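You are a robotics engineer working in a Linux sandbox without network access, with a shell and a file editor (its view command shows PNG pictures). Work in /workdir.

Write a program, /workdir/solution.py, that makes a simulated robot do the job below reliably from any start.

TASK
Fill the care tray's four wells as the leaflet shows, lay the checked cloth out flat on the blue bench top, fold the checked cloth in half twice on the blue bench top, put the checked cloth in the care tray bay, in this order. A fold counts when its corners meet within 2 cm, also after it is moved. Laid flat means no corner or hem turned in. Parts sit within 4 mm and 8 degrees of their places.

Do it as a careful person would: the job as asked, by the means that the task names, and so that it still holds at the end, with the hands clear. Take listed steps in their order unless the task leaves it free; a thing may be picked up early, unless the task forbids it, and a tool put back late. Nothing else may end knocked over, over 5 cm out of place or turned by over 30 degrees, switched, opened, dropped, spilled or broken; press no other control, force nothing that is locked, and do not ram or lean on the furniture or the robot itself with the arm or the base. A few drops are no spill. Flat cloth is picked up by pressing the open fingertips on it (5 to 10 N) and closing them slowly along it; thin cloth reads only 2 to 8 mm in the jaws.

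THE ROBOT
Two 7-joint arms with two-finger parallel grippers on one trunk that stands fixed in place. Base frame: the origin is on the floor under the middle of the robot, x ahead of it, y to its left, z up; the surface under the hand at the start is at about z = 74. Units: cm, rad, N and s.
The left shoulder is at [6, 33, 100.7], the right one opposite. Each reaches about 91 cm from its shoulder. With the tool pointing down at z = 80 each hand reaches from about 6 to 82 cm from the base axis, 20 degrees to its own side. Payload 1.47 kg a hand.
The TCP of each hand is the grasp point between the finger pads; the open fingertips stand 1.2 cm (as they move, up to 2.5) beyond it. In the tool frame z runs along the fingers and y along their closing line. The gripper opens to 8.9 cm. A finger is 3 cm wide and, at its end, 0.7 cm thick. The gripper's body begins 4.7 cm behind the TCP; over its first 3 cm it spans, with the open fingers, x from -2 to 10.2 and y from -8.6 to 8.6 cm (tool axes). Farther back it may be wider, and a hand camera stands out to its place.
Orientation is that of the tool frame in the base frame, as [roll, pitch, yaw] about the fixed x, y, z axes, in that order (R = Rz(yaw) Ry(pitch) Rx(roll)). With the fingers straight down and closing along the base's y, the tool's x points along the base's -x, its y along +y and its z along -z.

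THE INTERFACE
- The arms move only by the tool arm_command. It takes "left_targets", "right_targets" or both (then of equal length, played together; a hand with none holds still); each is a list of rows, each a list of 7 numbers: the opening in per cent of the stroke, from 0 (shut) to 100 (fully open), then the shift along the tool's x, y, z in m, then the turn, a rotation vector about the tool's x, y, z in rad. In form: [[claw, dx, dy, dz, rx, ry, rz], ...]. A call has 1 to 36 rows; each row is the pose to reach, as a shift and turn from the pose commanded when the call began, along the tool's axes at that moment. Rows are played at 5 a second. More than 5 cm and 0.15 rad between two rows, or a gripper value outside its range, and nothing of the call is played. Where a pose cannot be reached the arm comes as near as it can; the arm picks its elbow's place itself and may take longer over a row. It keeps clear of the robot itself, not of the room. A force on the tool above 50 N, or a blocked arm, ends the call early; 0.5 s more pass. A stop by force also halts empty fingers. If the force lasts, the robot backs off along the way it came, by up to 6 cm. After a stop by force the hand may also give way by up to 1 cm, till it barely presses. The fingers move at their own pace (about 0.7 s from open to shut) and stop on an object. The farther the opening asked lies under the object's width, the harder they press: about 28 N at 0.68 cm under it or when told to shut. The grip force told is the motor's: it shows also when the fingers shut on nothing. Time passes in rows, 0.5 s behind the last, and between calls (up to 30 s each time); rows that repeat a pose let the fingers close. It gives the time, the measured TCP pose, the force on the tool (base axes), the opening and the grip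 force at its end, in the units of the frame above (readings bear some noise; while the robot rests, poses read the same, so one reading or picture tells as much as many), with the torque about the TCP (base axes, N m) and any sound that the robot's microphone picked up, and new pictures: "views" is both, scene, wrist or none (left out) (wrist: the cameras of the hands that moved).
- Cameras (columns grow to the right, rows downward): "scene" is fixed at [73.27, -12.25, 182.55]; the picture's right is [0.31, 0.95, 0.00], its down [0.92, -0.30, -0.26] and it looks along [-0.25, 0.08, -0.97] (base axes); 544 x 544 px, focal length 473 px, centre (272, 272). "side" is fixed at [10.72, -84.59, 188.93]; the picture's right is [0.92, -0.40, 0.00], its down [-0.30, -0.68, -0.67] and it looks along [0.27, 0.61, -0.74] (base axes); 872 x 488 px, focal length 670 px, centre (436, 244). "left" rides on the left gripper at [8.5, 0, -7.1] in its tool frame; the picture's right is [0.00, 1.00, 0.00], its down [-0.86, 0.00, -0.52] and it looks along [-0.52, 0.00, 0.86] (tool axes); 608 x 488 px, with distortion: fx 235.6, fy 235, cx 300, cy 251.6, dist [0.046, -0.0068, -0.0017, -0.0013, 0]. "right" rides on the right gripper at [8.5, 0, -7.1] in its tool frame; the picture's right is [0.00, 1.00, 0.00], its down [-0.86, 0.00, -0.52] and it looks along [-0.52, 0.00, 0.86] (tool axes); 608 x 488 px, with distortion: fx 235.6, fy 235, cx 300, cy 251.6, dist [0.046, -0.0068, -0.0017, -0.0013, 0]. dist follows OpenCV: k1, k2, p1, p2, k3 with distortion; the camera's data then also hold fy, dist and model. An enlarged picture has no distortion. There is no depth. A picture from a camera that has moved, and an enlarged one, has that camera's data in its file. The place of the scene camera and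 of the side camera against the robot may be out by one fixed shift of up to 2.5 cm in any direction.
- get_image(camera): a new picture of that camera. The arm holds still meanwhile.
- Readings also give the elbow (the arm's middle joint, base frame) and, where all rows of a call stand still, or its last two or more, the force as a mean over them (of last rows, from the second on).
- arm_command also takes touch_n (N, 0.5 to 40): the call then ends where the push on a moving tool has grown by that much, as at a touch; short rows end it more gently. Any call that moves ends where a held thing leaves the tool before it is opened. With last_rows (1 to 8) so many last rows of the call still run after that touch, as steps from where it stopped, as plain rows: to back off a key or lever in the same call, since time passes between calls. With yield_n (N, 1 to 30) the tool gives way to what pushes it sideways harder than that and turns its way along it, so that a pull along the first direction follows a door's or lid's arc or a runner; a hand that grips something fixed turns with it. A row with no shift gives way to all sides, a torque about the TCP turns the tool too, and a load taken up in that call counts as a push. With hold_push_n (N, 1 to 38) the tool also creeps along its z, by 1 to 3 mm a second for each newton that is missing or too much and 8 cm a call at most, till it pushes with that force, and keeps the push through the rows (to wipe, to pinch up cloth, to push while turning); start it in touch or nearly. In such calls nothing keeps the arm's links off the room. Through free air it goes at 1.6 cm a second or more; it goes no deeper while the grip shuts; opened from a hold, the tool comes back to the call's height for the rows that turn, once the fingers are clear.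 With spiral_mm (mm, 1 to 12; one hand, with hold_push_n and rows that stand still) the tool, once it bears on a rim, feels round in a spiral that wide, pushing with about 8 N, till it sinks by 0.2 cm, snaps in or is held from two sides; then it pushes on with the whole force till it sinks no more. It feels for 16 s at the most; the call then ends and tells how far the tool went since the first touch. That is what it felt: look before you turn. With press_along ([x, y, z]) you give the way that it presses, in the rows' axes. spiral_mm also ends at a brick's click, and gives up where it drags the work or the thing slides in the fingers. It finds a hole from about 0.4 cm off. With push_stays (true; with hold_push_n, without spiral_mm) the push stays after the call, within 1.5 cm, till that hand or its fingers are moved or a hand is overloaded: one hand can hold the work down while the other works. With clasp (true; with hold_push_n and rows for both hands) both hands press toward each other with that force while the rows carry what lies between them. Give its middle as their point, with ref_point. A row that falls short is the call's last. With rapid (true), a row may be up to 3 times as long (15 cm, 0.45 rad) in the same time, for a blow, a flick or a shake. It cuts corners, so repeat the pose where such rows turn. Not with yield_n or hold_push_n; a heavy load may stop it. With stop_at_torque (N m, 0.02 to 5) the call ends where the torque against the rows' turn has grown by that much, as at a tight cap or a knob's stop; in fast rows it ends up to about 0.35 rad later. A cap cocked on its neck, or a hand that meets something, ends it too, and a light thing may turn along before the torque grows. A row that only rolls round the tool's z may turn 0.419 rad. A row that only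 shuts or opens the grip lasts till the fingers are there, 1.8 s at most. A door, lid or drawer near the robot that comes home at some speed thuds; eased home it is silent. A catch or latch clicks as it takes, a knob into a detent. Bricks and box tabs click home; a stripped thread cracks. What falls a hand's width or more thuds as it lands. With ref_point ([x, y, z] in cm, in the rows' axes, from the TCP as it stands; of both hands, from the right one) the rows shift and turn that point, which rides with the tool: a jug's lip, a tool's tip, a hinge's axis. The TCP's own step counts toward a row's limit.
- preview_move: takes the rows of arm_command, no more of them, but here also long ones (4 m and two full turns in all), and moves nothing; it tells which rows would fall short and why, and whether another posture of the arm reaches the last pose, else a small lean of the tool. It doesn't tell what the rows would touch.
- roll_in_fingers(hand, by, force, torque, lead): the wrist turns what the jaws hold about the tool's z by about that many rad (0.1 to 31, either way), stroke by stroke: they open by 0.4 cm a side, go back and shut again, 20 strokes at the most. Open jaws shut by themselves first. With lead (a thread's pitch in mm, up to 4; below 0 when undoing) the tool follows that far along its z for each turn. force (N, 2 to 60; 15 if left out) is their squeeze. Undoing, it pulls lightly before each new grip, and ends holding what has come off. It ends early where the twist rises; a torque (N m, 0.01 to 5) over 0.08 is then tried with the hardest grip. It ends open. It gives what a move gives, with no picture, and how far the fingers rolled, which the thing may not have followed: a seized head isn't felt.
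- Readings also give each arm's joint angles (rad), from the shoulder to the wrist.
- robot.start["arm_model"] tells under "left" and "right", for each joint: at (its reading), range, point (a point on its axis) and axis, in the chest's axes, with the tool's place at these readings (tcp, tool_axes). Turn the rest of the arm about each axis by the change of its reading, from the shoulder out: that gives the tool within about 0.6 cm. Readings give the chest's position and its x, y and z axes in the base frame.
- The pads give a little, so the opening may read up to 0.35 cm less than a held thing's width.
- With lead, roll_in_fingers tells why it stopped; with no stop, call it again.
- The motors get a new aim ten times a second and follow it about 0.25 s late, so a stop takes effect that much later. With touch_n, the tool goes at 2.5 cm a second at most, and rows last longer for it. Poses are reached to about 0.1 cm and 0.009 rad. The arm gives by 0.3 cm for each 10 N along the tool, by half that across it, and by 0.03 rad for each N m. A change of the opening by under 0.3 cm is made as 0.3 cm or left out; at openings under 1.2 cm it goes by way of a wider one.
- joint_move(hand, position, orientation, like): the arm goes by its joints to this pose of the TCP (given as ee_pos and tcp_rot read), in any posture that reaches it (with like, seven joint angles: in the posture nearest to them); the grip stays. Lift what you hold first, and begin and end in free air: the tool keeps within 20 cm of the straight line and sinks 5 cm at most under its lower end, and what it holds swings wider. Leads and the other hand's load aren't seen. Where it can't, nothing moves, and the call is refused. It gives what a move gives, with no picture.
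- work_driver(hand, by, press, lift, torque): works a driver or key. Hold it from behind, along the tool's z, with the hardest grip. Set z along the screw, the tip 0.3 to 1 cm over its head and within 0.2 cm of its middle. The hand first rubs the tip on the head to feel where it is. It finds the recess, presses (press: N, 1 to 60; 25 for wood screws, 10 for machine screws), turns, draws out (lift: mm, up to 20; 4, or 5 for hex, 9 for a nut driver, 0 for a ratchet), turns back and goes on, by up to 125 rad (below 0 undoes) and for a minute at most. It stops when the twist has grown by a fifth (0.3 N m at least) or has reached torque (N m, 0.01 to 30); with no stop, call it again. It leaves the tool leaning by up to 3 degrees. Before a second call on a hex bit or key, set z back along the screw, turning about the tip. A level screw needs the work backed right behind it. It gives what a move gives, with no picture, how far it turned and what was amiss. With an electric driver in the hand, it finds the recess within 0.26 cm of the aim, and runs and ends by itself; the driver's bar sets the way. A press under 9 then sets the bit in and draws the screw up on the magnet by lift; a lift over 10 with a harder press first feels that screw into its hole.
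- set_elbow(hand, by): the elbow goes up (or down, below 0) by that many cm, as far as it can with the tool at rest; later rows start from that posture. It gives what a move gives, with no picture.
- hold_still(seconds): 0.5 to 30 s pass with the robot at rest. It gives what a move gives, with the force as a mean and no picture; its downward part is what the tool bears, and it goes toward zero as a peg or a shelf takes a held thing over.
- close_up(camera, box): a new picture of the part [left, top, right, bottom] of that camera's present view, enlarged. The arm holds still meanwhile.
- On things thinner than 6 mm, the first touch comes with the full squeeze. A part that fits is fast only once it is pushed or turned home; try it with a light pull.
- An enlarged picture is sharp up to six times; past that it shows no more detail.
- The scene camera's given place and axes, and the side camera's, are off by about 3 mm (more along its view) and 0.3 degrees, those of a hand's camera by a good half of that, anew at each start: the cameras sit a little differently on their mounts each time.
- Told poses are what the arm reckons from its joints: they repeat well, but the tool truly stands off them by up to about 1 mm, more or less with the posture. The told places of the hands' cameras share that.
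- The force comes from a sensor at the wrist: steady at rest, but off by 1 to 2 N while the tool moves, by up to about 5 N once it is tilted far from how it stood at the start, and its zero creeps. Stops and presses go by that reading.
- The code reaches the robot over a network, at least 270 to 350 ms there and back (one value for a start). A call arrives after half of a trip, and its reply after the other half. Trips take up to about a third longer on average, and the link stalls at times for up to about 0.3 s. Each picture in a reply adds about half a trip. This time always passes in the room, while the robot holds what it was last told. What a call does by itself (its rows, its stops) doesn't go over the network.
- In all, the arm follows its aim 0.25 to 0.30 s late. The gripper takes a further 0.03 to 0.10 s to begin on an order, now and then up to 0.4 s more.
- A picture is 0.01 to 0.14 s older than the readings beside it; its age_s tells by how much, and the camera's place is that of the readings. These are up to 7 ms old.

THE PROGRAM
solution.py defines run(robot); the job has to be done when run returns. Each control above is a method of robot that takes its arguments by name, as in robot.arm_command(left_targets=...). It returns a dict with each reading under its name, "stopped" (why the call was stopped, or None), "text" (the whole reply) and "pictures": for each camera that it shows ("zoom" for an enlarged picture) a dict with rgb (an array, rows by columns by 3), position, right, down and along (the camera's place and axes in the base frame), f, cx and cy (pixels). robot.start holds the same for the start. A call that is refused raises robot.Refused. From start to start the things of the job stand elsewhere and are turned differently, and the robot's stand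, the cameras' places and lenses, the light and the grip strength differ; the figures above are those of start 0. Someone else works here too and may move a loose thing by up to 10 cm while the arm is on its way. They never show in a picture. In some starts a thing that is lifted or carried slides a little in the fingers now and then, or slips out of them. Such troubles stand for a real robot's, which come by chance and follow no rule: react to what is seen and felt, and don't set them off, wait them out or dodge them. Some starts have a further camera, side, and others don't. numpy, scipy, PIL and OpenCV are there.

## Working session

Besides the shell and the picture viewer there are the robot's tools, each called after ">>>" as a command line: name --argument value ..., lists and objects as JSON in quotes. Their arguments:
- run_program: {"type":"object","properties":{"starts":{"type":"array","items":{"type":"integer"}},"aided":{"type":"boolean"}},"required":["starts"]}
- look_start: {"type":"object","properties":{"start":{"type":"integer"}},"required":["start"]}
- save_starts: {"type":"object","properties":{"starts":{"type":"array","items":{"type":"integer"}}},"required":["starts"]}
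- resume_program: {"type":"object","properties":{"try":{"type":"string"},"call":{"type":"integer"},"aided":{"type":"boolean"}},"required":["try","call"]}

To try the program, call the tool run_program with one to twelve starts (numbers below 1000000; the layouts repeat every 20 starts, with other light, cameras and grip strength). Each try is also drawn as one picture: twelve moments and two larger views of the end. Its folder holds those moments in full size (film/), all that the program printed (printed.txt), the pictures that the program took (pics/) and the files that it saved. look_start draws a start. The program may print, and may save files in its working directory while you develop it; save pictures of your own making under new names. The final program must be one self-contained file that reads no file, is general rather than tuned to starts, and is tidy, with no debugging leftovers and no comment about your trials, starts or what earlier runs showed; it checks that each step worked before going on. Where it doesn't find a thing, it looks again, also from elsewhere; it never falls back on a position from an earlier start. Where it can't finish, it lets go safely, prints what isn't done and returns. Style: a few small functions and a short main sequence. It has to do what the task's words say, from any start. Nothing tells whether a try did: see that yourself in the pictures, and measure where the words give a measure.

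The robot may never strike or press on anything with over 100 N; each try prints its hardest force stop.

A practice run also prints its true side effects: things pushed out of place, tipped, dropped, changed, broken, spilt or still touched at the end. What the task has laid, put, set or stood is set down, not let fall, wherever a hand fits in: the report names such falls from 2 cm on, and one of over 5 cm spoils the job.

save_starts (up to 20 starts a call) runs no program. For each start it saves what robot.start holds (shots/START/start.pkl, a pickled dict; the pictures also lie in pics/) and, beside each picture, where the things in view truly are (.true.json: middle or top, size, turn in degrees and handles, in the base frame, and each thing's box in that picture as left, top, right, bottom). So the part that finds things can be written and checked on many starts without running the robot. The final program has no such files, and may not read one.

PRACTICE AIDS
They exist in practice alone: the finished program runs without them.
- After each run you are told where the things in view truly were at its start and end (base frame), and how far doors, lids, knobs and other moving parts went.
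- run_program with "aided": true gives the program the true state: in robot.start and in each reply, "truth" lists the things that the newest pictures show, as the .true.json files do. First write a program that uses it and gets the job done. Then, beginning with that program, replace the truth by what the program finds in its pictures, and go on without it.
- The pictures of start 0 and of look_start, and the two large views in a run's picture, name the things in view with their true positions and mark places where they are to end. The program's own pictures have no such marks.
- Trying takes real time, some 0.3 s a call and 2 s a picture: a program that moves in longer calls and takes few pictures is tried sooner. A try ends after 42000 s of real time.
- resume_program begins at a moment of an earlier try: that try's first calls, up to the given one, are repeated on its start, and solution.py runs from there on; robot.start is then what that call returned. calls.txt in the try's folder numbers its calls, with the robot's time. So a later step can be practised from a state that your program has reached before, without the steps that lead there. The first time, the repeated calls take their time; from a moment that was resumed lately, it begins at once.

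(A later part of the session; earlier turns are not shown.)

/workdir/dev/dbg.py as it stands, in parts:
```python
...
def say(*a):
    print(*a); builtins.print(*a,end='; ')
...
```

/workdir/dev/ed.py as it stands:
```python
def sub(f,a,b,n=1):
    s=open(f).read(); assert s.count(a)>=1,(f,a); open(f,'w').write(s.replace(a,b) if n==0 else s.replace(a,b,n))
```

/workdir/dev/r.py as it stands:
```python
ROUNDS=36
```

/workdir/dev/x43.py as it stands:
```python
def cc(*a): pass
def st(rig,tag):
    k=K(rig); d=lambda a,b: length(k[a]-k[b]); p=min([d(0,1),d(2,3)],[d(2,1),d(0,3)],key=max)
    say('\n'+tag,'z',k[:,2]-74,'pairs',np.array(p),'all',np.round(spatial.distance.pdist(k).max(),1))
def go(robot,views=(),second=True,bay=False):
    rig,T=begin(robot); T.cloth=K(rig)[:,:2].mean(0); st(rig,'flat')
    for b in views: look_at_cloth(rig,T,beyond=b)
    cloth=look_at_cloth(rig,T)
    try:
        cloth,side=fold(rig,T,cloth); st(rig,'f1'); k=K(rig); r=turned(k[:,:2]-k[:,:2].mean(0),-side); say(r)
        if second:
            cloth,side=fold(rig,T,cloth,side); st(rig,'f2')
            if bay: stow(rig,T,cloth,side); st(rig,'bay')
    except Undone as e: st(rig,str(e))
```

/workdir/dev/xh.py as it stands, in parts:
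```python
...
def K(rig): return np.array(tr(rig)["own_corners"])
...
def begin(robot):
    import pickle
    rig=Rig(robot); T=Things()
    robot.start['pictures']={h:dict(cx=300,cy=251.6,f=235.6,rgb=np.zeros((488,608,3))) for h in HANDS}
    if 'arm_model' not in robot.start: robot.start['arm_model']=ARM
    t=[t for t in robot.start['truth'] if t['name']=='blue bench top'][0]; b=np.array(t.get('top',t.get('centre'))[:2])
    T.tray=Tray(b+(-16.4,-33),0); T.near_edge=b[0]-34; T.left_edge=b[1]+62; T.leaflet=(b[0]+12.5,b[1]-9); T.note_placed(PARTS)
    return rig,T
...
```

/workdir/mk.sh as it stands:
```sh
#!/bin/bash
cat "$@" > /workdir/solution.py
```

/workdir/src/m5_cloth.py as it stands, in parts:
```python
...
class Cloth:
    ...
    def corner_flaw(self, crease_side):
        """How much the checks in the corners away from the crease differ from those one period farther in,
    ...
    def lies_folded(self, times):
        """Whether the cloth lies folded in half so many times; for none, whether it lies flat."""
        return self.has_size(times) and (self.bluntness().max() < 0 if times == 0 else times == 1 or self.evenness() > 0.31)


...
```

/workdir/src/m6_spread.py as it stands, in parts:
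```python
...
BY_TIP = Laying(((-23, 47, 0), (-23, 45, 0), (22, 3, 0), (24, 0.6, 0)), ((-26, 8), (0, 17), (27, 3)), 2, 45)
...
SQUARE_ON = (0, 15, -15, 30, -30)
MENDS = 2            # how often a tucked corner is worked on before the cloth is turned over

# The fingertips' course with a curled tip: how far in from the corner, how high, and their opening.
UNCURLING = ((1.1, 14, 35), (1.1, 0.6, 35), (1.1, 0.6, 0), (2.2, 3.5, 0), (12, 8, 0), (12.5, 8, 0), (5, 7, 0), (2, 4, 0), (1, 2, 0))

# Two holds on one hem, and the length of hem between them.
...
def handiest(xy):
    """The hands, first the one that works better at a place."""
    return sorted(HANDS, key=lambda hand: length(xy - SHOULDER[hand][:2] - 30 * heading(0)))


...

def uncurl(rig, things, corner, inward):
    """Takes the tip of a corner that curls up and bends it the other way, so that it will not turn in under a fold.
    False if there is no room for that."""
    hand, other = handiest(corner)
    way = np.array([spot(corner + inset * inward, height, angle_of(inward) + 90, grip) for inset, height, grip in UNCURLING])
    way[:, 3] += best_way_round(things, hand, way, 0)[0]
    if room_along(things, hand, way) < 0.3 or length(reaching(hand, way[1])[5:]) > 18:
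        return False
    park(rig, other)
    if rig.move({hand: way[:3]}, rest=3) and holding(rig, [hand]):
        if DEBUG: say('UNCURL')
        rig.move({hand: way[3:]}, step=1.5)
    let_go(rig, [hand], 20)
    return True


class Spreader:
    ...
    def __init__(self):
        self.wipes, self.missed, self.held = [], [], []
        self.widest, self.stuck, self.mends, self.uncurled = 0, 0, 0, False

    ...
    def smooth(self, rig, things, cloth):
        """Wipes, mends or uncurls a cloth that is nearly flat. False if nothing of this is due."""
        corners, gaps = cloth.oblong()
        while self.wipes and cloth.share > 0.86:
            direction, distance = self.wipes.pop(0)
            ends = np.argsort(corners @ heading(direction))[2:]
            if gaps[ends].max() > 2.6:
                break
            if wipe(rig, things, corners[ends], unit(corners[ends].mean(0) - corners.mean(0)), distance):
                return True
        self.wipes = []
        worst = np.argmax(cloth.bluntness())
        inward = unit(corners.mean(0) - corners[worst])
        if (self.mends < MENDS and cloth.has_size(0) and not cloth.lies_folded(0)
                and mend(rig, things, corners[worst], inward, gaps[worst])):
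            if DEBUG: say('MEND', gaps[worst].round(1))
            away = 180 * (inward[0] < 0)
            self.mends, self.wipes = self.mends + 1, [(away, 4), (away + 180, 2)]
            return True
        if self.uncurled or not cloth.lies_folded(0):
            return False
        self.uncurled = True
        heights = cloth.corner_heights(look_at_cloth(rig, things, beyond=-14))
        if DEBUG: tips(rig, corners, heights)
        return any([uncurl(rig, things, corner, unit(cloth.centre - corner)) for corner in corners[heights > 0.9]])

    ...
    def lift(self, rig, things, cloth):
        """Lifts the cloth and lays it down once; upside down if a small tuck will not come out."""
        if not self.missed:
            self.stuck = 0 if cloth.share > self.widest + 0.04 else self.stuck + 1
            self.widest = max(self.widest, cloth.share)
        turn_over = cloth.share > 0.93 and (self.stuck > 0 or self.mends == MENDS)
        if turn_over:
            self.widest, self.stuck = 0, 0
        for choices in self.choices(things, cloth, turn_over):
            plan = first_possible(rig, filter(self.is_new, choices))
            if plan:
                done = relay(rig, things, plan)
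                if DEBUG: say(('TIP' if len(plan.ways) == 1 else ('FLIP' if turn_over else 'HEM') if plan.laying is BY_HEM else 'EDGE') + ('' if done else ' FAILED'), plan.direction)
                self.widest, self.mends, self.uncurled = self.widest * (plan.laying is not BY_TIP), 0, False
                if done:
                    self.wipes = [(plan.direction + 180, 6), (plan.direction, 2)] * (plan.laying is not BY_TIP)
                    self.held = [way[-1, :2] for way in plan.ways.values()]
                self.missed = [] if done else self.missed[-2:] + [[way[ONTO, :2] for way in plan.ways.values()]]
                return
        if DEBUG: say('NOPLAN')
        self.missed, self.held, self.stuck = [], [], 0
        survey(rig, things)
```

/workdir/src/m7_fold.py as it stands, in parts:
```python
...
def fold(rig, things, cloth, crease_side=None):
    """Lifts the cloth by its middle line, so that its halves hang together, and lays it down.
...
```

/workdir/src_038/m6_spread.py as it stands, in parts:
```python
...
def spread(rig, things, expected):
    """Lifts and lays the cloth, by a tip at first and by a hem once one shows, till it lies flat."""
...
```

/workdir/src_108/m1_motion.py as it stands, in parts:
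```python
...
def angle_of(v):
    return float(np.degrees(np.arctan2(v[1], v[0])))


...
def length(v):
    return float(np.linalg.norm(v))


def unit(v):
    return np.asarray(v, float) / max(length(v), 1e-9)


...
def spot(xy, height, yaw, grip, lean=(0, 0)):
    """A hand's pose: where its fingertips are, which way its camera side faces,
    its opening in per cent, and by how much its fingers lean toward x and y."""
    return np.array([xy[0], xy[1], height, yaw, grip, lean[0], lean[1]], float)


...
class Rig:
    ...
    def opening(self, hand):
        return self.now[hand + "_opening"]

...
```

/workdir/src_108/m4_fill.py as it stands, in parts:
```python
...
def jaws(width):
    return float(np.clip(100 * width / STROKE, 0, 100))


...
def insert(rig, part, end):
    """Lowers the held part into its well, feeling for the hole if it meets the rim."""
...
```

```bash
cd /workdir && python3 - <<'E'
import sys,re; sys.path.insert(0,'dev')
from ed import sub
f='src/m6_spread.py'
sub(f,'''# The fingertips' course with a curled tip: how far in from the corner, how high, and their opening.
UNCURLING = ((1.1, 14, 35), (1.1, 0.6, 35), (1.1, 0.6, 0), (2.2, 3.5, 0), (12, 8, 0), (12.5, 8, 0), (5, 7, 0), (2, 4, 0), (1, 2, 0))
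''','''# The fingertips' course with a curled tip: how far in from where they took it, and how high.
UNCURLING = ((1.4, 3.5), (9, 10), (17, 7), (18, 1.5), (18, 1.5), (17, 7), (9, 10), (3, 6.5))
''')
sub(f,'''def uncurl(rig, things, corner, inward):
    """Takes the tip of a corner that curls up and bends it the other way, so that it will not turn in under a fold.
    False if there is no room for that."""
    hand, other = handiest(corner)
    way = np.array([spot(corner + inset * inward, height, angle_of(inward) + 90, grip) for inset, height, grip in UNCURLING])
''','''def uncurl(rig, things, corner, inward, bite):
    """Takes a corner that curls up by its tip and lays it over and back. That bends the tip the other way,
    so that it will not turn in under a fold. False if there is no room for that."""
    hand, other = handiest(corner)
    way = np.array([spot(corner + (bite + inset) * inward, height, angle_of(inward) + 90, 0)
                    for inset, height in ((0, 14), (0, 0.5), (0, 0.5), *UNCURLING)])
    way[:2, 4] = jaws(2 * bite + 1)
''')
sub(f,'''MENDS = 2            # how often a tucked corner is worked on before the cloth is turned over
''','''MENDS = 2            # how often a tucked corner is worked on before the cloth is turned over
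BITES = (1.1, 2.6)   # how much of a curled tip is taken at first, and if it still stands up after that
''')
sub(f,'''self.widest, self.stuck, self.mends, self.uncurled = 0, 0, 0, False''','''self.widest, self.stuck, self.mends, self.bites = 0, 0, 0, BITES''')
sub(f,'''        if self.uncurled or not cloth.lies_folded(0):
            return False
        self.uncurled = True
''','''        if not (self.bites and cloth.lies_folded(0)):
            return False
        bite, *self.bites = self.bites
''')
sub(f,"unit(cloth.centre - corner)) for corner in corners[heights > 0.9]])","unit(cloth.centre - corner), bite) for corner in corners[heights > 0.75]])")
sub(f,"self.widest, self.mends, self.uncurled = self.widest * (plan.laying is not BY_TIP), 0, False","self.widest, self.mends, self.bites = self.widest * (plan.laying is not BY_TIP), 0, BITES")
E
grep -n "def jaws" -A3 src/*.py
cat > dev/x46.py <<'E'
def run(robot):
    rig,T=begin(robot); T.cloth=K(rig)[:,:2].mean(0); k0=K(rig)
    cloth=spread(rig,T); st(rig,'flat'); k=K(rig); say('short',np.array([47.5-length(k0[3,:2]-k0[1,:2]),47.5-length(k[3,:2]-k[1,:2])]))
    cloth,side=fold(rig,T,cloth); st(rig,'f1')
    try: cloth,side=fold(rig,T,cloth,side); st(rig,'f2'); say(cloth.corner_flaw(side))
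    except Undone as e: st(rig,str(e))
E
dev/xb.sh dev/x43.py dev/x46.py
```

```text
src/m4_fill.py:8:def jaws(width):
src/m4_fill.py-9-    return float(np.clip(100 * width / STROKE, 0, 100))
src/m4_fill.py-10-
src/m4_fill.py-11-
```

>>> resume_program --try "104_start149" --call 379 --aided true

```text
start 149: the program ran to its end; ended at 1106 s after 70 calls; force stops 0; side effects: none; picture: runs/123_start149/film.png
truly, at the start (base frame, cm): flax oil bottle middle [70.5, -28.9, 78.9], turned -106.0 degrees; wax tin middle [72.2, -10.5, 75.7], turned -6.0 degrees; scouring salt jar middle [61.4, -11.1, 77.5], turned -177.0 degrees; pot brush middle [69.2, -43.8, 77.5], turned 105.0 degrees; checked cloth middle [55.7, 36.2, 75.7], its own corners [[48.5, 40.3, 74.1], [44.8, 31.4, 75.0], [59.8, 41.4, 77.7], [57.6, 47.1, 74.1]], 23% lying open; blue bench top top [68.0, 5.0, 74.0], turned -90.0 degrees; care tray bay top [48.5, -28.0, 74.6], turned -90.0 degrees; care tray middle [51.6, -28.0, 75.4], turned -90.0 degrees
truly, at the end (base frame, cm): flax oil bottle middle [62.2, -19.8, 80.3], turned -38.0 degrees; wax tin middle [62.1, -25.2, 77.1], turned 138.0 degrees; scouring salt jar middle [62.1, -31.1, 78.9], turned 42.0 degrees; pot brush middle [62.0, -36.2, 78.9], turned 104.0 degrees; checked cloth middle [52.1, 12.0, 74.4], its own corners [[61.6, 5.5, 74.2], [61.0, 5.2, 74.1], [60.4, 4.8, 74.1], [60.5, 5.4, 75.7]], 27% lying open; blue bench top top [68.0, 5.0, 74.0], turned -90.0 degrees; care tray bay top [48.2, -28.0, 74.6], turned -90.0 degrees
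2: 102% 4: 102% TIPS [0.2, 0.0, -0.0, 1.5] [0.2, 0.1, 0.1, 2.0]; UNCURL; 16: 102% 18: 102% TIPS [0.1, 0.0, -0.1, 1.6] [0.2, 0.1, 0.1, 1.6]; UNCURL; 30: 102% 
flat z [0.2, 0.1, 0.1, 1.0] pairs [33.6, 33.3] all 47.6; short [1.3, 0.3]; FOLD1 120; 49: 52% (0.8) 
f1 z [0.1, 0.1, 0.3, 1.3] pairs [0.5, 1.4] all 34.2; FOLD2 195; 70: 26% (1.4) 
f2 z [0.2, 0.1, 0.1, 1.7] pairs [0.7, 1.7] all 1.9; 0.5;
```

>>> resume_program --try "107_start158" --call 359 --aided true

```text
start 158: the program ran to its end; ended at 1118 s after 59 calls; force stops 0; side effects: none; picture: runs/124_start158/film.png
truly, at the start (base frame, cm): flax oil bottle middle [55.9, -57.5, 78.9], turned 161.0 degrees; wax tin middle [53.2, -23.1, 75.7], turned 21.0 degrees; scouring salt jar middle [59.1, -49.4, 77.5], turned -178.0 degrees; pot brush middle [61.5, -9.0, 77.5], turned -175.0 degrees; checked cloth middle [41.6, 27.5, 75.8], its own corners [[38.5, 32.4, 74.1], [30.9, 29.7, 75.2], [48.1, 27.5, 74.9], [52.6, 33.6, 74.1]], 25% lying open; blue bench top top [53.0, -10.0, 74.0], turned -90.0 degrees; care tray bay top [33.6, -43.0, 74.6], turned -90.0 degrees; care tray middle [36.6, -43.0, 75.4], turned -90.0 degrees; leaflet middle [75.7, -46.7, 87.3], turned -90.0 degrees
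truly, at the end (base frame, cm): flax oil bottle middle [47.4, -34.8, 80.3], turned 155.0 degrees; wax tin middle [47.4, -40.2, 77.1], turned -21.0 degrees; scouring salt jar middle [47.5, -46.0, 78.9], turned 179.0 degrees; pot brush middle [47.4, -51.4, 78.9], turned -172.0 degrees; checked cloth middle [47.5, 2.1, 74.9], its own corners [[39.7, 15.0, 74.8], [62.6, 1.0, 74.4], [63.4, 0.1, 74.1], [40.0, 14.7, 74.1]], 37% lying open; blue bench top top [53.0, -10.0, 74.0], turned -90.0 degrees; care tray bay top [33.5, -43.0, 74.6], turned -90.0 degrees
2: 102% 4: 103% TIPS [0.2, 0.0, -0.3, 1.0] [0.3, 0.3, 0.1, 1.7]; UNCURL; 16: 102% 18: 103% TIPS [0.2, 0.0, -0.3, 0.0] [0.3, 0.3, 0.1, 0.7]; 
flat z [0.3, 0.3, 0.1, 0.7] pairs [33.4, 33.5] all 47.8; short [1.3, 0.6]; FOLD1 240; 37: 52% (0.7) 
f1 z [0.9, 0.6, 0.4, 0.1] pairs [0.7, 1.0] all 34.3; FOLD2 FAILED 195; 59: 37% (1.2) 
the cloth is not folded z [0.8, 0.4, 0.1, 0.1] pairs [1.2, 0.8] all 28.0;
```

```bash
cd /workdir && python3 - <<'E'
import sys,re; sys.path.insert(0,'dev')
from ed import sub
f='src/m6_spread.py'
sub(f,"(9, 10), (3, 6.5))","(9, 10), (3, 6), (0.2, 2.2))")
sub(f,"[5:]) > 18:","[5:]) > 15:")
sub(f,"heights > 0.75","heights > 0.6")
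E
cat > dev/x46.py <<'E'
def run(robot):
    rig,T=begin(robot); T.cloth=K(rig)[:,:2].mean(0); k0=K(rig)
    cloth=spread(rig,T); st(rig,'flat'); k=K(rig); say('short',np.array([47.5-length(k0[3,:2]-k0[1,:2]),47.5-length(k[3,:2]-k[1,:2])]))
E
dev/xb.sh dev/x43.py dev/x46.py
```

```text
(no output)
```

>>> resume_program --try "108_start162" --call 188 --aided true

```text
start 162: the program ran to its end; ended at 497 s after 20 calls; force stops 0; side effects: none; picture: runs/125_start162/film.png
truly, at the start (base frame, cm): flax oil bottle middle [59.7, -39.8, 78.9], turned 18.0 degrees; wax tin middle [56.9, 8.3, 75.7], turned 19.0 degrees; scouring salt jar middle [65.5, -24.8, 77.5], turned 177.0 degrees; pot brush middle [59.8, -3.4, 77.5], turned -91.0 degrees; checked cloth middle [58.6, 44.3, 75.7], its own corners [[53.2, 51.0, 74.1], [46.3, 44.6, 75.2], [68.2, 44.4, 74.1], [64.5, 54.7, 74.1]], 28% lying open; blue bench top top [63.0, 10.0, 74.0], turned -90.0 degrees; care tray bay top [43.5, -23.0, 74.6], turned -90.0 degrees; care tray middle [46.6, -23.0, 75.4], turned -90.0 degrees
truly, at the end (base frame, cm): flax oil bottle middle [57.5, -14.8, 80.3], turned 14.0 degrees; wax tin middle [57.5, -20.4, 77.1], turned -81.0 degrees; scouring salt jar middle [57.5, -25.8, 78.9], turned -121.0 degrees; pot brush middle [57.5, -31.2, 78.9], turned -150.0 degrees; checked cloth middle [50.8, 8.4, 74.1], its own corners [[34.8, -8.9, 74.1], [68.0, -7.6, 74.1], [66.7, 25.8, 74.1], [33.5, 24.6, 74.3]], 100% lying open; blue bench top top [63.0, 10.0, 74.0], turned -90.0 degrees; care tray bay top [43.5, -23.0, 74.6], turned -90.0 degrees; care tray middle [46.6, -23.0, 75.4], turned -90.0 degrees
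2: 102% 4: 102% TIPS [0.3, -0.4, 0.0, 1.1] [0.1, 0.1, 0.1, 1.7]; UNCURL; 17: 102% 19: 102% TIPS [0.3, -0.1, 0.1, 0.0] [0.1, 0.1, 0.1, 0.3]; 
flat z [0.1, 0.1, 0.1, 0.3] pairs [33.2, 33.2] all 47.2; short [0.8, 0.3];
```

```bash
cd /workdir && rm -rf src_126 && cp -r src src_126 && echo "ROUNDS=40" > dev/r.py && ./mk.sh src/m[0-7]*.py dev/dbg.py dev/r.py
```

```text
(no output)
```

>>> run_program --starts '[160,173,201,203,204,205,206,207,208,210,211,214]' --aided true

```text
start 160: the program ran to its end; ended at 530 s after 227 calls; force stops 0; side effects: none; picture: runs/126_start160/film.png
truly, at the start (base frame, cm): flax oil bottle middle [57.7, -36.8, 78.9], turned -12.0 degrees; wax tin middle [56.4, -3.4, 75.7], turned 177.0 degrees; scouring salt jar middle [47.9, -3.6, 77.5], turned -53.0 degrees; pot brush middle [53.1, -12.7, 77.5], turned 180.0 degrees; checked cloth middle [46.1, 40.6, 75.6], its own corners [[41.1, 45.5, 74.1], [33.6, 39.7, 74.9], [54.0, 40.8, 74.1], [52.5, 50.4, 74.1]], 29% lying open; blue bench top top [53.0, 5.0, 74.0], turned -90.0 degrees; care tray bay top [33.5, -28.0, 74.6], turned -90.0 degrees; care tray middle [36.6, -28.0, 75.4], turned -90.0 degrees; leaflet middle [75.8, -27.3, 87.3], turned -89.0 degrees
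truly, at the end (base frame, cm): flax oil bottle middle [47.6, -19.7, 80.3], turned -9.0 degrees; wax tin middle [47.5, -25.1, 77.1], turned 47.0 degrees; scouring salt jar middle [47.5, -30.9, 78.9], turned -59.0 degrees; pot brush middle [47.6, -36.1, 78.9], turned 66.0 degrees; checked cloth middle [33.9, -27.8, 75.0], its own corners [[42.2, -19.9, 75.6], [42.0, -19.8, 75.5], [41.9, -19.6, 75.1], [41.5, -20.0, 74.7]], 26% lying open; blue bench top top [53.0, 5.0, 74.0], turned -90.0 degrees; care tray bay top [33.6, -28.0, 74.6], turned -90.0 degrees; care tray middle [36.6, -28.0, 75.4], turned -90.0 degrees; leaflet middle [75.8, -27.3, 87.3], turned -89.0 degrees
filled 68 145.6; 75: 29% TIP 90; 94: 41% EDGE 180; 112: 63% HEM 0; 129: 98% WIPE 6; 140: 101% WIPE 2; 151: 102% 153: 102% TIPS [0.0, 0.2, 0.2, -0.4] [0.4, 0.1, 0.6, 0.1]; FOLD1 120; 172: 53% (0.3) FOLD2 195; 193: 26% (1.0) FLAW 0.20; 195: 27% (1.0) 0.20 z 0.7; TOW 0.47; 209: 26% (0.7) FLAW 0.28; SEATED 4;

start 173: the program ran to its end; ended at 947 s after 388 calls; force stops 0; side effects: none; picture: runs/126_start173/film.png
truly, at the start (base frame, cm): flax oil bottle middle [73.5, -32.8, 78.9], turned -6.0 degrees; wax tin middle [67.4, -1.1, 75.7], turned -171.0 degrees; scouring salt jar middle [57.5, 4.4, 77.5], turned -148.0 degrees; pot brush middle [74.3, -18.9, 77.5], turned -163.0 degrees; checked cloth middle [59.9, 40.5, 75.8], its own corners [[54.8, 44.2, 74.1], [47.3, 38.9, 74.8], [66.5, 37.4, 74.1], [67.5, 50.1, 74.2]], 29% lying open; blue bench top top [68.0, 10.0, 74.0], turned -90.0 degrees; care tray bay top [48.5, -23.0, 74.6], turned -90.0 degrees; pizza box lid flap middle [55.0, -94.5, 74.1], turned to 0.0 degrees (shut 90.0, open 0.0)
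truly, at the end (base frame, cm): flax oil bottle middle [62.5, -14.7, 80.3], turned -7.0 degrees; wax tin middle [62.5, -20.2, 77.1], turned 151.0 degrees; scouring salt jar middle [62.6, -25.9, 78.9], turned -145.0 degrees; pot brush middle [62.5, -31.1, 78.9], turned 159.0 degrees; checked cloth middle [48.7, -22.8, 75.0], its own corners [[57.0, -15.6, 75.2], [56.9, -14.9, 75.1], [57.0, -15.0, 74.8], [57.1, -15.6, 74.7]], 26% lying open; blue bench top top [68.0, 10.0, 74.0], turned -90.0 degrees; care tray bay top [48.5, -23.0, 74.6], turned -90.0 degrees; care tray middle [51.6, -23.0, 75.4], turned -90.0 degrees
truly, parts that move: pizza box lid flap turns from 90 (shut) to 0 (open) degrees: 0 at the start, 0 to 0 on the way, 0 at the end
RETRY pot brush 134.5; RETRY pot brush 177.2; filled 106 229.4; 113: 29% TIP 90; 132: 39% HEM FAILED 0; 150: 84% HEM 180; 167: 97% WIPE 6; 178: 102% WIPE 2; 189: 102% 191: 102% TIPS [0.0, 0.1, 0.1, -0.1] [0.1, 0.1, 0.1, 0.1]; FOLD1 120; 210: 52% (0.3) FOLD2 FAILED 195; 227: 48% (0.5) FOLD2 FAILED 195; 249: 33% (1.3) UNDONE; 251: 33% (1.3) EDGE 180; 271: 44% EDGE 0; 289: 98% WIPE 2; 300: 101% WIPE 2; 311: 101% 313: 101% TIPS [-0.1, 0.0, 0.0, 0.0] [0.1, 0.1, 0.1, 0.1]; FOLD1 120; 332: 52% (0.8) FOLD2 195; 353: 26% (1.5) FLAW 0.30; 355: 26% (1.5) 0.30 z 0.5; TOW 0.48; 370: 26% (0.7) FLAW 0.32; SEATED 4;

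start 201: the program ran to its end; ended at 639 s after 270 calls; force stops 0; side effects: none; picture: runs/126_start201/film.png
truly, at the start (base frame, cm): flax oil bottle middle [58.6, -4.9, 78.9], turned -87.0 degrees; wax tin middle [47.1, -9.7, 75.7], turned -107.0 degrees; scouring salt jar middle [55.4, -44.1, 77.5], turned 109.0 degrees; pot brush middle [59.6, -28.4, 77.5], turned 105.0 degrees; checked cloth middle [46.2, 34.8, 75.7], its own corners [[42.7, 39.3, 74.1], [34.9, 35.6, 74.7], [52.8, 34.6, 74.7], [55.0, 43.1, 74.1]], 28% lying open; blue bench top top [53.0, 5.0, 74.0], turned -90.0 degrees; care tray bay top [33.5, -28.0, 74.6], turned -90.0 degrees; care tray middle [36.6, -28.0, 75.4], turned -90.0 degrees; leaflet middle [75.9, -28.8, 87.3], turned -90.0 degrees
truly, at the end (base frame, cm): flax oil bottle middle [47.5, -19.8, 80.3], turned -85.0 degrees; wax tin middle [47.5, -25.2, 77.1], turned 123.0 degrees; scouring salt jar middle [47.4, -30.9, 78.9], turned 112.0 degrees; pot brush middle [47.5, -36.1, 78.9], turned 110.0 degrees; checked cloth middle [34.0, -28.1, 75.0], its own corners [[42.4, -20.5, 75.1], [42.0, -20.8, 74.9], [42.5, -20.9, 75.8], [42.6, -20.4, 75.3]], 26% lying open; blue bench top top [53.0, 5.0, 74.0], turned -90.0 degrees; care tray bay top [33.5, -28.0, 74.6], turned -90.0 degrees; care tray middle [36.6, -28.0, 75.4], turned -90.0 degrees; leaflet middle [75.9, -28.8, 87.3], turned -90.0 degrees
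filled 73 147.2; 78: 29% TIP 90; 97: 46% EDGE 0; 115: 57% HEM 180; 133: 91% WIPE 6; 144: 95% WIPE 2; 155: 95% HEM 180; 172: 100% WIPE 6; 183: 102% WIPE 2; 194: 102% 196: 102% TIPS [-0.1, 0.0, 0.0, 0.1] [0.3, 0.1, 0.5, 0.2]; FOLD1 120; 215: 53% (0.6) FOLD2 195; 236: 27% (1.2) FLAW 0.16; 238: 27% (1.2) 0.13 z 1.2; TOW 0.48; 252: 26% (0.7) FLAW 0.13; SEATED 4;

start 203: the program ran to its end; ended at 513 s after 225 calls; force stops 0; side effects: none; picture: runs/126_start203/film.png
truly, at the start (base frame, cm): flax oil bottle middle [66.1, -22.9, 78.9], turned -64.0 degrees; wax tin middle [69.4, -8.2, 75.7], turned 157.0 degrees; scouring salt jar middle [65.4, -45.6, 77.5], turned -87.0 degrees; pot brush middle [64.6, -38.9, 77.5], turned -122.0 degrees; checked cloth middle [44.5, 33.4, 75.7], its own corners [[41.4, 37.7, 74.1], [33.1, 35.7, 74.9], [51.4, 32.4, 74.1], [55.0, 39.3, 74.1]], 27% lying open; blue bench top top [58.0, 0.0, 74.0], turned -90.0 degrees; care tray bay top [38.5, -33.0, 74.6], turned -90.0 degrees; care tray middle [41.6, -33.0, 75.4], turned -90.0 degrees
truly, at the end (base frame, cm): flax oil bottle middle [52.5, -24.6, 80.3], turned -64.0 degrees; wax tin middle [52.5, -30.3, 77.1], turned 176.0 degrees; scouring salt jar middle [52.5, -35.9, 78.9], turned -86.0 degrees; pot brush middle [52.4, -41.2, 78.9], turned -126.0 degrees; checked cloth middle [37.9, -32.7, 75.0], its own corners [[30.8, -24.3, 74.8], [30.2, -24.1, 75.0], [29.9, -24.4, 75.1], [30.4, -24.7, 74.7]], 27% lying open; blue bench top top [58.0, 0.0, 74.0], turned -90.0 degrees; care tray bay top [38.5, -33.0, 74.6], turned -90.0 degrees; care tray middle [41.6, -33.0, 75.4], turned -90.0 degrees
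filled 68 130.9; 73: 28% TIP 90; 92: 39% HEM 0; 109: 75% HEM 0; 127: 93% WIPE 6; 138: 101% WIPE 2; 149: 101% 151: 101% TIPS [-0.2, 0.0, 0.3, 0.2] [0.1, 0.1, 0.1, 0.1]; FOLD1 240; 170: 52% (0.3) FOLD2 195; 191: 27% (1.3) FLAW 0.30; 193: 27% (1.3) 0.15 z 0.4; TOW 0.49; 207: 26% (0.9) FLAW 0.13; SEATED 4;

start 204: the program ran to its end; ended at 653 s after 268 calls; force stops 0; side effects: none; picture: runs/126_start204/film.png
truly, at the start (base frame, cm): flax oil bottle middle [72.5, -37.0, 78.9], turned 89.0 degrees; wax tin middle [75.0, -29.1, 75.7], turned 40.0 degrees; scouring salt jar middle [75.0, -15.7, 77.5], turned -99.0 degrees; pot brush middle [58.3, 4.4, 77.5], turned -80.0 degrees; checked cloth middle [55.7, 42.4, 75.8], its own corners [[52.4, 47.2, 74.1], [45.4, 43.4, 75.5], [62.3, 42.5, 74.1], [67.7, 47.9, 74.4]], 25% lying open; blue bench top top [68.0, 10.0, 74.0], turned -90.0 degrees; care tray bay top [48.5, -23.0, 74.6], turned -90.0 degrees; pizza box lid flap middle [55.0, -94.5, 74.1], turned to 0.0 degrees (shut 90.0, open 0.0)
truly, at the end (base frame, cm): flax oil bottle middle [62.5, -14.7, 80.3], turned 93.0 degrees; wax tin middle [62.4, -20.3, 77.1], turned 87.0 degrees; scouring salt jar middle [62.5, -25.9, 78.9], turned -73.0 degrees; pot brush middle [62.5, -31.2, 78.9], turned -76.0 degrees; checked cloth middle [48.9, -22.8, 75.1], its own corners [[57.4, -15.1, 75.4], [56.6, -14.5, 75.1], [56.7, -14.4, 74.9], [57.1, -15.3, 74.7]], 25% lying open; blue bench top top [68.0, 10.0, 74.0], turned -90.0 degrees; care tray bay top [48.5, -23.0, 74.6], turned -90.0 degrees; care tray middle [51.6, -23.0, 75.4], turned -90.0 degrees
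truly, parts that move: pizza box lid flap turns from 90 (shut) to 0 (open) degrees: 0 at the start, 0 to 0 on the way, 0 at the end
filled 68 138.8; 75: 26% TIP 90; 97: 32% EDGE 0; 117: 50% HEM 180; 134: 43% EDGE 0; 152: 80% HEM 180; 169: 97% WIPE 6; 180: 101% WIPE 2; 191: 101% 193: 101% TIPS [0.0, 0.2, 0.1, -0.0] [0.3, 0.4, 0.2, 0.1]; FOLD1 120; 212: 52% (0.8) FOLD2 195; 233: 26% (2.6) FLAW 0.32; 235: 26% (2.6) 0.33 z 0.7; TOW 0.52; 250: 26% (1.0) FLAW 0.64; SEATED 4;

start 205: the program ran to its end; ended at 1815 s after 697 calls; force stops 0; side effects: none; picture: runs/126_start205/film.png
truly, at the start (base frame, cm): flax oil bottle middle [76.1, -35.3, 78.9], turned -162.0 degrees; wax tin middle [69.3, -23.1, 75.7], turned -96.0 degrees; scouring salt jar middle [61.2, -20.7, 77.5], turned -159.0 degrees; pot brush middle [75.3, -47.6, 77.5], turned -82.0 degrees; checked cloth middle [62.7, 27.3, 75.7], its own corners [[57.9, 33.8, 74.1], [50.0, 25.6, 74.9], [71.4, 27.6, 74.1], [69.3, 39.1, 74.1]], 31% lying open; blue bench top top [68.0, -10.0, 74.0], turned -90.0 degrees; care tray bay top [48.5, -43.0, 74.6], turned -90.0 degrees; care tray middle [51.6, -43.0, 75.4], turned -90.0 degrees
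truly, at the end (base frame, cm): flax oil bottle middle [62.4, -34.8, 80.3], turned -160.0 degrees; wax tin middle [62.4, -40.4, 77.1], turned -126.0 degrees; scouring salt jar middle [62.4, -45.9, 78.9], turned -111.0 degrees; pot brush middle [62.4, -51.1, 78.9], turned -49.0 degrees; checked cloth middle [56.1, 1.8, 74.2], its own corners [[40.0, 19.0, 74.4], [40.6, -14.0, 75.7], [66.4, -15.4, 74.3], [66.7, 17.8, 75.2]], 89% lying open; blue bench top top [68.0, -10.0, 74.0], turned -90.0 degrees; care tray bay top [48.5, -43.0, 74.6], turned -90.0 degrees; care tray middle [51.6, -43.0, 75.4], turned -90.0 degrees
filled 68 133.3; 75: 31% TIP 70; 92: 40% EDGE 0; 110: 81% EDGE 165; 128: 75% EDGE 180; 146: 72% EDGE -15; 164: 80% TIP 70; 182: 36% EDGE 0; 202: 35% EDGE 180; 221: 51% HEM 0; 238: 71% EDGE 0; 256: 78% HEM 180; 274: 87% WIPE 6; 285: 99% WIPE 2; 296: 100% 298: 100% TIPS [0.0, 0.0, 0.2, -0.0] [0.2, 0.3, 0.5, 0.1]; FOLD1 120; 317: 53% (1.1) FOLD2 FAILED 195; 334: 50% (1.1) FOLD2 195; 355: 27% (2.1) FLAW 1.12; 357: 27% (2.1) 1.06 z 0.6; UNDONE; 359: 27% (2.1) TIP FAILED 70; 376: 26% (2.1) TIP 70; 396: 34% EDGE FAILED 0; 417: 34% EDGE 0; 437: 34% EDGE 180; 455: 48% HEM 0; 475: 41% EDGE 180; 495: 54% HEM FAILED 0; 511: 54% EDGE 180; 531: 57% HEM 0; 548: 94% WIPE 6; 559: 101% WIPE 2; 570: 101% MEND 1.4; 591: 97% WIPE 4; 602: 100% WIPE 2; 613: 100% MEND 1.6; 634: 97% WIPE 4; 645: 101% WIPE 2; 656: 101% FLIP 0; 673: 88% WIPE 6; 684: 90% WIPE 2; 695: 91% TROUBLE debug cap;

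start 206: the program ran to its end; ended at 1130 s after 450 calls; force stops 0; side effects: none; picture: runs/126_start206/film.png
truly, at the start (base frame, cm): flax oil bottle middle [63.5, -37.0, 78.9], turned -154.0 degrees; wax tin middle [52.9, -11.5, 75.7], turned -103.0 degrees; scouring salt jar middle [65.8, -28.6, 77.5], turned -156.0 degrees; pot brush middle [60.6, -2.4, 77.5], turned -149.0 degrees; checked cloth middle [50.9, 31.3, 75.4], its own corners [[45.5, 31.2, 74.1], [42.0, 23.6, 74.7], [55.5, 34.8, 74.1], [51.1, 44.0, 74.1]], 30% lying open; blue bench top top [58.0, 0.0, 74.0], turned -90.0 degrees; care tray bay top [38.5, -33.0, 74.6], turned -90.0 degrees; care tray middle [41.6, -33.0, 75.4], turned -90.0 degrees
truly, at the end (base frame, cm): flax oil bottle middle [52.5, -24.8, 80.3], turned -150.0 degrees; wax tin middle [52.4, -30.4, 77.1], turned -157.0 degrees; scouring salt jar middle [52.4, -35.8, 78.9], turned -101.0 degrees; pot brush middle [52.4, -41.2, 78.9], turned -148.0 degrees; checked cloth middle [37.8, -32.6, 75.0], its own corners [[30.1, -24.3, 74.8], [30.2, -25.0, 74.7], [29.7, -24.6, 75.4], [29.9, -24.4, 75.0]], 26% lying open; blue bench top top [58.0, 0.0, 74.0], turned -90.0 degrees; care tray bay top [38.5, -33.0, 74.6], turned -90.0 degrees; care tray middle [41.6, -33.0, 75.4], turned -90.0 degrees
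filled 68 139.5; 73: 31% TIP 90; 92: 45% EDGE 0; 112: 56% HEM 180; 130: 94% WIPE 6; 141: 100% WIPE 2; 152: 100% 154: 100% TIPS [0.1, -0.1, 0.0, 0.4] [0.1, 0.1, 0.1, 0.2]; FOLD1 240; 173: 52% (1.0) FOLD2 FAILED 195; 190: 49% (0.9) FOLD2 FAILED 195; 207: 49% (0.9) FOLD2 FAILED 195; 224: 49% (0.9) FOLD2 FAILED 195; 241: 48% (0.6) UNDONE; 243: 48% (0.6) HEM 180; 263: 46% (0.6) TIP 90; 281: 46% EDGE 180; 301: 40% EDGE 0; 319: 83% HEM 180; 337: 98% WIPE 6; 348: 101% WIPE 2; 359: 101% 361: 101% TIPS [0.2, 0.6, -0.1, 0.0] [0.1, 0.8, 0.2, 0.1]; UNCURL; 374: 101% 376: 101% TIPS [0.0, 0.3, 0.3, -0.1] [0.1, 0.6, 0.2, 0.1]; FOLD1 240; 395: 52% (0.5) FOLD2 195; 416: 27% (1.3) FLAW 0.53; 418: 28% (1.3) 0.37 z 0.6; TOW 0.45; 432: 26% (0.7) FLAW 0.26; SEATED 4;

start 207: the program ran to its end; ended at 645 s after 260 calls; force stops 0; side effects: none; picture: runs/126_start207/film.png
truly, at the start (base frame, cm): flax oil bottle middle [65.0, -30.2, 78.9], turned -162.0 degrees; wax tin middle [63.6, -40.9, 75.7], turned 57.0 degrees; scouring salt jar middle [52.6, -4.7, 77.5], turned -157.0 degrees; pot brush middle [49.8, -15.9, 77.5], turned -45.0 degrees; checked cloth middle [51.6, 28.5, 75.7], its own corners [[46.4, 29.5, 74.1], [41.1, 23.2, 75.3], [57.6, 31.5, 74.1], [52.1, 39.7, 74.1]], 27% lying open; blue bench top top [58.0, 0.0, 74.0], turned -90.0 degrees; care tray bay top [38.5, -33.0, 74.6], turned -90.0 degrees; care tray middle [41.6, -33.0, 75.4], turned -90.0 degrees; leaflet middle [79.2, -27.6, 87.3], turned -88.0 degrees
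truly, at the end (base frame, cm): flax oil bottle middle [52.5, -24.7, 80.3], turned -115.0 degrees; wax tin middle [52.4, -30.3, 77.1], turned 96.0 degrees; scouring salt jar middle [52.5, -35.8, 78.9], turned -158.0 degrees; pot brush middle [52.5, -41.3, 78.9], turned 169.0 degrees; checked cloth middle [37.8, -32.6, 75.0], its own corners [[29.8, -24.5, 75.7], [30.2, -24.8, 74.7], [30.5, -24.1, 74.9], [29.9, -24.3, 75.3]], 26% lying open; blue bench top top [58.0, 0.0, 74.0], turned -90.0 degrees; care tray bay top [38.5, -33.0, 74.6], turned -90.0 degrees; care tray middle [41.6, -33.0, 75.4], turned -90.0 degrees
filled 69 143.8; 74: 29% TIP 90; 91: 33% EDGE 0; 109: 62% EDGE 0; 127: 66% HEM -30; 145: 77% HEM 180; 162: 92% WIPE 6; 173: 101% WIPE 2; 184: 102% 186: 101% TIPS [0.0, 0.1, -0.0, 0.2] [0.1, 0.2, 0.1, 0.1]; FOLD1 240; 205: 52% (0.1) FOLD2 195; 226: 27% (1.2) FLAW 0.49; 228: 27% (1.2) 0.31 z 1.1; TOW 0.52; 242: 26% (0.8) FLAW 0.34; SEATED 4;

start 208: the program ran to its end; ended at 673 s after 268 calls; force stops 0; side effects: none; picture: runs/126_start208/film.png
truly, at the start (base frame, cm): flax oil bottle middle [76.1, -24.0, 78.9], turned 114.0 degrees; wax tin middle [75.5, -46.4, 75.7], turned 88.0 degrees; scouring salt jar middle [76.5, -32.6, 77.5], turned 84.0 degrees; pot brush middle [61.5, -3.1, 77.5], turned 11.0 degrees; checked cloth middle [58.5, 41.4, 75.8], its own corners [[53.7, 42.2, 74.1], [49.6, 36.0, 75.1], [64.9, 45.5, 74.1], [60.3, 53.4, 74.1]], 26% lying open; blue bench top top [73.0, 0.0, 74.0], turned -90.0 degrees; care tray bay top [53.5, -33.0, 74.6], turned -90.0 degrees; care tray middle [56.6, -33.0, 75.4], turned -90.0 degrees
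truly, at the end (base frame, cm): flax oil bottle middle [67.5, -24.4, 80.3], turned 167.0 degrees; wax tin middle [67.4, -30.1, 77.1], turned 170.0 degrees; scouring salt jar middle [67.4, -35.7, 78.9], turned 112.0 degrees; pot brush middle [67.2, -41.0, 78.9], turned 13.0 degrees; checked cloth middle [53.5, -32.4, 75.0], its own corners [[61.5, -24.5, 75.8], [61.2, -24.3, 75.6], [61.4, -24.4, 75.2], [61.3, -24.6, 74.7]], 26% lying open; blue bench top top [73.0, 0.0, 74.0], turned -90.0 degrees; care tray bay top [53.5, -32.7, 74.6], turned -90.0 degrees; care tray middle [56.5, -32.7, 75.4], turned -90.0 degrees
RETRY scouring salt jar 98.4; SPIRAL scouring salt jar; filled 87 204.2; 94: 27% TIP 70; 116: 26% EDGE 180; 134: 48% EDGE 180; 152: 63% HEM 0; 169: 95% WIPE 6; 180: 101% WIPE 2; 191: 101% 193: 101% TIPS [0.0, -0.2, 0.4, 0.0] [0.1, 0.1, 0.5, 0.1]; FOLD1 120; 212: 52% (0.4) FOLD2 195; 233: 26% (1.1) FLAW 0.36; 235: 26% (1.1) 0.34 z 1.0; TOW 0.44; 250: 26% (0.4) FLAW 0.44; SEATED 4;

start 210: the program ran to its end; ended at 535 s after 228 calls; force stops 0; side effects: none; picture: runs/126_start210/film.png
truly, at the start (base frame, cm): flax oil bottle middle [71.7, -32.0, 78.9], turned 9.0 degrees; wax tin middle [76.9, -11.2, 75.7], turned -89.0 degrees; scouring salt jar middle [66.7, -9.6, 77.5], turned 69.0 degrees; pot brush middle [56.8, -16.6, 77.5], turned 94.0 degrees; checked cloth middle [61.8, 29.6, 75.7], its own corners [[56.7, 32.2, 74.1], [50.5, 26.9, 75.0], [67.8, 32.3, 74.4], [66.9, 39.3, 74.1]], 26% lying open; blue bench top top [68.0, -5.0, 74.0], turned -90.0 degrees; care tray bay top [48.5, -38.0, 74.6], turned -90.0 degrees; care tray middle [51.6, -38.0, 75.4], turned -90.0 degrees; leaflet middle [91.5, -32.3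, 87.3], turned -90.0 degrees
truly, at the end (base frame, cm): flax oil bottle middle [62.5, -29.8, 80.3], turned 8.0 degrees; wax tin middle [62.5, -35.3, 77.1], turned -37.0 degrees; scouring salt jar middle [62.5, -40.8, 78.9], turned 65.0 degrees; pot brush middle [62.4, -46.3, 78.9], turned 127.0 degrees; checked cloth middle [48.4, -37.5, 75.0], its own corners [[55.8, -29.3, 74.8], [56.1, -29.2, 75.0], [56.4, -29.4, 75.1], [56.2, -29.6, 74.7]], 26% lying open; blue bench top top [68.0, -5.0, 74.0], turned -90.0 degrees; care tray bay top [48.5, -38.0, 74.6], turned -90.0 degrees; care tray middle [51.6, -38.0, 75.4], turned -90.0 degrees
filled 68 139.4; 75: 28% TIP 70; 94: 36% EDGE 180; 112: 69% HEM 0; 129: 94% WIPE 6; 140: 103% WIPE 2; 151: 103% 153: 103% TIPS [0.0, 0.1, -0.0, 0.1] [0.1, 0.2, 0.1, 0.1]; FOLD1 120; 172: 53% (0.6) FOLD2 195; 193: 27% (1.2) FLAW 0.13; 195: 28% (1.2) 0.15 z 0.3; TOW 0.49; 210: 27% (0.6) FLAW 0.17; SEATED 4;

start 211: the program ran to its end; ended at 1428 s after 588 calls; force stops 0; side effects: none; picture: runs/126_start211/film.png
truly, at the start (base frame, cm): flax oil bottle middle [58.4, -43.7, 78.9], turned -39.0 degrees; wax tin middle [50.7, -7.1, 75.7], turned 80.0 degrees; scouring salt jar middle [59.1, -36.5, 77.5], turned -49.0 degrees; pot brush middle [57.6, -21.6, 77.5], turned 89.0 degrees; checked cloth middle [41.1, 31.4, 75.7], its own corners [[36.4, 34.2, 74.1], [30.5, 27.9, 74.7], [46.6, 33.7, 75.7], [49.1, 41.2, 74.4]], 26% lying open; blue bench top top [53.0, 0.0, 74.0], turned -90.0 degrees; care tray bay top [33.5, -33.0, 74.6], turned -90.0 degrees; care tray middle [36.6, -33.0, 75.4], turned -90.0 degrees
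truly, at the end (base frame, cm): flax oil bottle middle [47.5, -24.8, 80.3], turned -37.0 degrees; wax tin middle [47.5, -30.2, 77.1], turned 70.0 degrees; scouring salt jar middle [47.5, -35.9, 78.9], turned -45.0 degrees; pot brush middle [47.5, -41.2, 78.9], turned 79.0 degrees; checked cloth middle [33.8, -32.8, 75.0], its own corners [[42.5, -25.5, 75.4], [41.7, -25.8, 74.7], [42.0, -24.9, 74.8], [42.0, -25.0, 75.0]], 26% lying open; blue bench top top [53.0, 0.0, 74.0], turned -90.0 degrees; care tray bay top [33.5, -33.0, 74.6], turned -90.0 degrees; care tray middle [36.6, -33.0, 75.4], turned -90.0 degrees; leaflet middle [75.5, -29.0, 87.3], turned -90.0 degrees
filled 68 134.0; 78: 27% TIP 90; 99: 53% EDGE 0; 117: 76% HEM 180; 135: 83% HEM 0; 152: 81% HEM 0; 170: 94% WIPE 6; 181: 100% WIPE 2; 192: 101% MEND 1.6; 213: 94% WIPE 4; 224: 101% WIPE 2; 235: 101% MEND 1.5; 249: 98% WIPE 4; 260: 101% WIPE 2; 271: 102% FLIP 15; 288: 89% WIPE 6; 299: 91% WIPE 2; 310: 92% HEM 180; 327: 97% WIPE 6; 338: 101% WIPE 2; 349: 102% 351: 102% TIPS [-0.1, 0.8, 0.0, 0.9] [0.1, 0.8, 0.1, 1.2]; UNCURL; 364: 102% 366: 102% TIPS [-0.2, 0.3, 0.0, 0.2] [0.1, 0.8, 0.1, 0.8]; FOLD1 120; 385: 51% (0.4) FOLD2 FAILED 195; 402: 48% (0.3) UNDONE; 404: 48% (0.3) HEM 0; 421: 95% WIPE 6; 432: 100% WIPE 2; 443: 100% 445: 100% TIPS [0.0, 0.4, -0.0, 0.4] [0.1, 0.9, 0.1, 0.8]; FOLD1 120; 464: 51% (0.5) FOLD2 FAILED 195; 486: 40% (0.5) UNDONE; 488: 40% (0.5) HEM 0; 506: 94% WIPE 6; 517: 100% WIPE 2; 528: 101% 530: 101% TIPS [0.0, 0.3, -0.0, 0.1] [0.1, 0.8, 0.1, 0.8]; FOLD1 120; 549: 51% (0.4) FOLD2 195; 570: 26% (1.7) FLAW 0.45; 572: 26% (1.7) 0.36 z 0.5; TOW 0.47; 586: 26% (0.9) TROUBLE debug cap;

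start 214: the program ran to its end; ended at 1515 s after 607 calls; force stops 0; side effects: none; picture: runs/126_start214/film.png
truly, at the start (base frame, cm): flax oil bottle middle [65.8, -35.6, 78.9], turned -26.0 degrees; wax tin middle [60.5, -18.3, 75.7], turned -52.0 degrees; scouring salt jar middle [64.8, -49.4, 77.5], turned 51.0 degrees; pot brush middle [66.2, -27.4, 77.5], turned -119.0 degrees; checked cloth middle [49.0, 21.6, 75.9], its own corners [[45.1, 26.1, 74.1], [38.6, 19.4, 75.3], [56.1, 23.6, 74.1], [57.4, 30.6, 74.2]], 24% lying open; blue bench top top [58.0, -5.0, 74.0], turned -90.0 degrees; care tray bay top [38.5, -38.0, 74.6], turned -90.0 degrees; care tray middle [41.6, -38.0, 75.4], turned -90.0 degrees
truly, at the end (base frame, cm): flax oil bottle middle [52.3, -29.8, 80.3], turned 17.0 degrees; wax tin middle [52.4, -35.3, 77.1], turned 142.0 degrees; scouring salt jar middle [52.4, -41.1, 78.9], turned 46.0 degrees; pot brush middle [52.4, -46.2, 78.9], turned -54.0 degrees; checked cloth middle [45.6, 4.0, 74.4], its own corners [[49.8, 13.9, 74.1], [49.3, 13.3, 76.5], [50.3, 14.7, 74.2], [50.5, 14.0, 74.1]], 27% lying open; blue bench top top [58.0, -5.0, 74.0], turned -90.0 degrees; care tray bay top [38.5, -38.0, 74.6], turned -90.0 degrees; care tray middle [41.6, -38.0, 75.4], turned -90.0 degrees
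filled 68 140.4; 78: 25% TIP 90; 99: 30% EDGE 0; 117: 77% HEM 180; 135: 93% WIPE 6; 146: 100% WIPE 2; 157: 100% 159: 101% TIPS [0.5, -0.5, 0.0, 0.6] [0.1, 0.1, 0.1, 0.2]; FOLD1 240; 178: 51% (1.2) FOLD2 FAILED 195; 195: 51% (1.1) FOLD2 195; 218: 26% (2.3) UNDONE; 220: 26% (2.3) HEM FAILED 180; 240: 61% EDGE FAILED 180; 256: 61% HEM 180; 274: 94% WIPE 6; 285: 98% WIPE 2; 296: 99% HEM 0; 313: 95% WIPE 6; 324: 100% WIPE 2; 335: 101% MEND 2.2; 352: 91% WIPE 4; 363: 100% WIPE 2; 374: 100% MEND 2.2; 391: 91% WIPE 4; 402: 100% WIPE 2; 413: 100% FLIP 180; 430: 90% WIPE 6; 441: 92% WIPE 2; 452: 92% HEM 0; 469: 97% WIPE 6; 480: 102% WIPE 2; 491: 102% 493: 102% TIPS [0.0, 1.1, 0.0, -0.0] [0.1, 1.8, 0.3, 0.1]; UNCURL; 502: 101% 504: 102% TIPS [0.2, 0.9, 0.0, -0.0] [0.1, 1.7, 0.4, 0.1]; UNCURL; 513: 101% MEND 0.9; 541: 97% WIPE 4; 552: 101% WIPE 2; 563: 102% FOLD1 240; 582: 52% (1.5) FOLD2 195; 603: 27% (1.7) FLAW 0.37; 605: 27% (1.7) TROUBLE debug cap;
```

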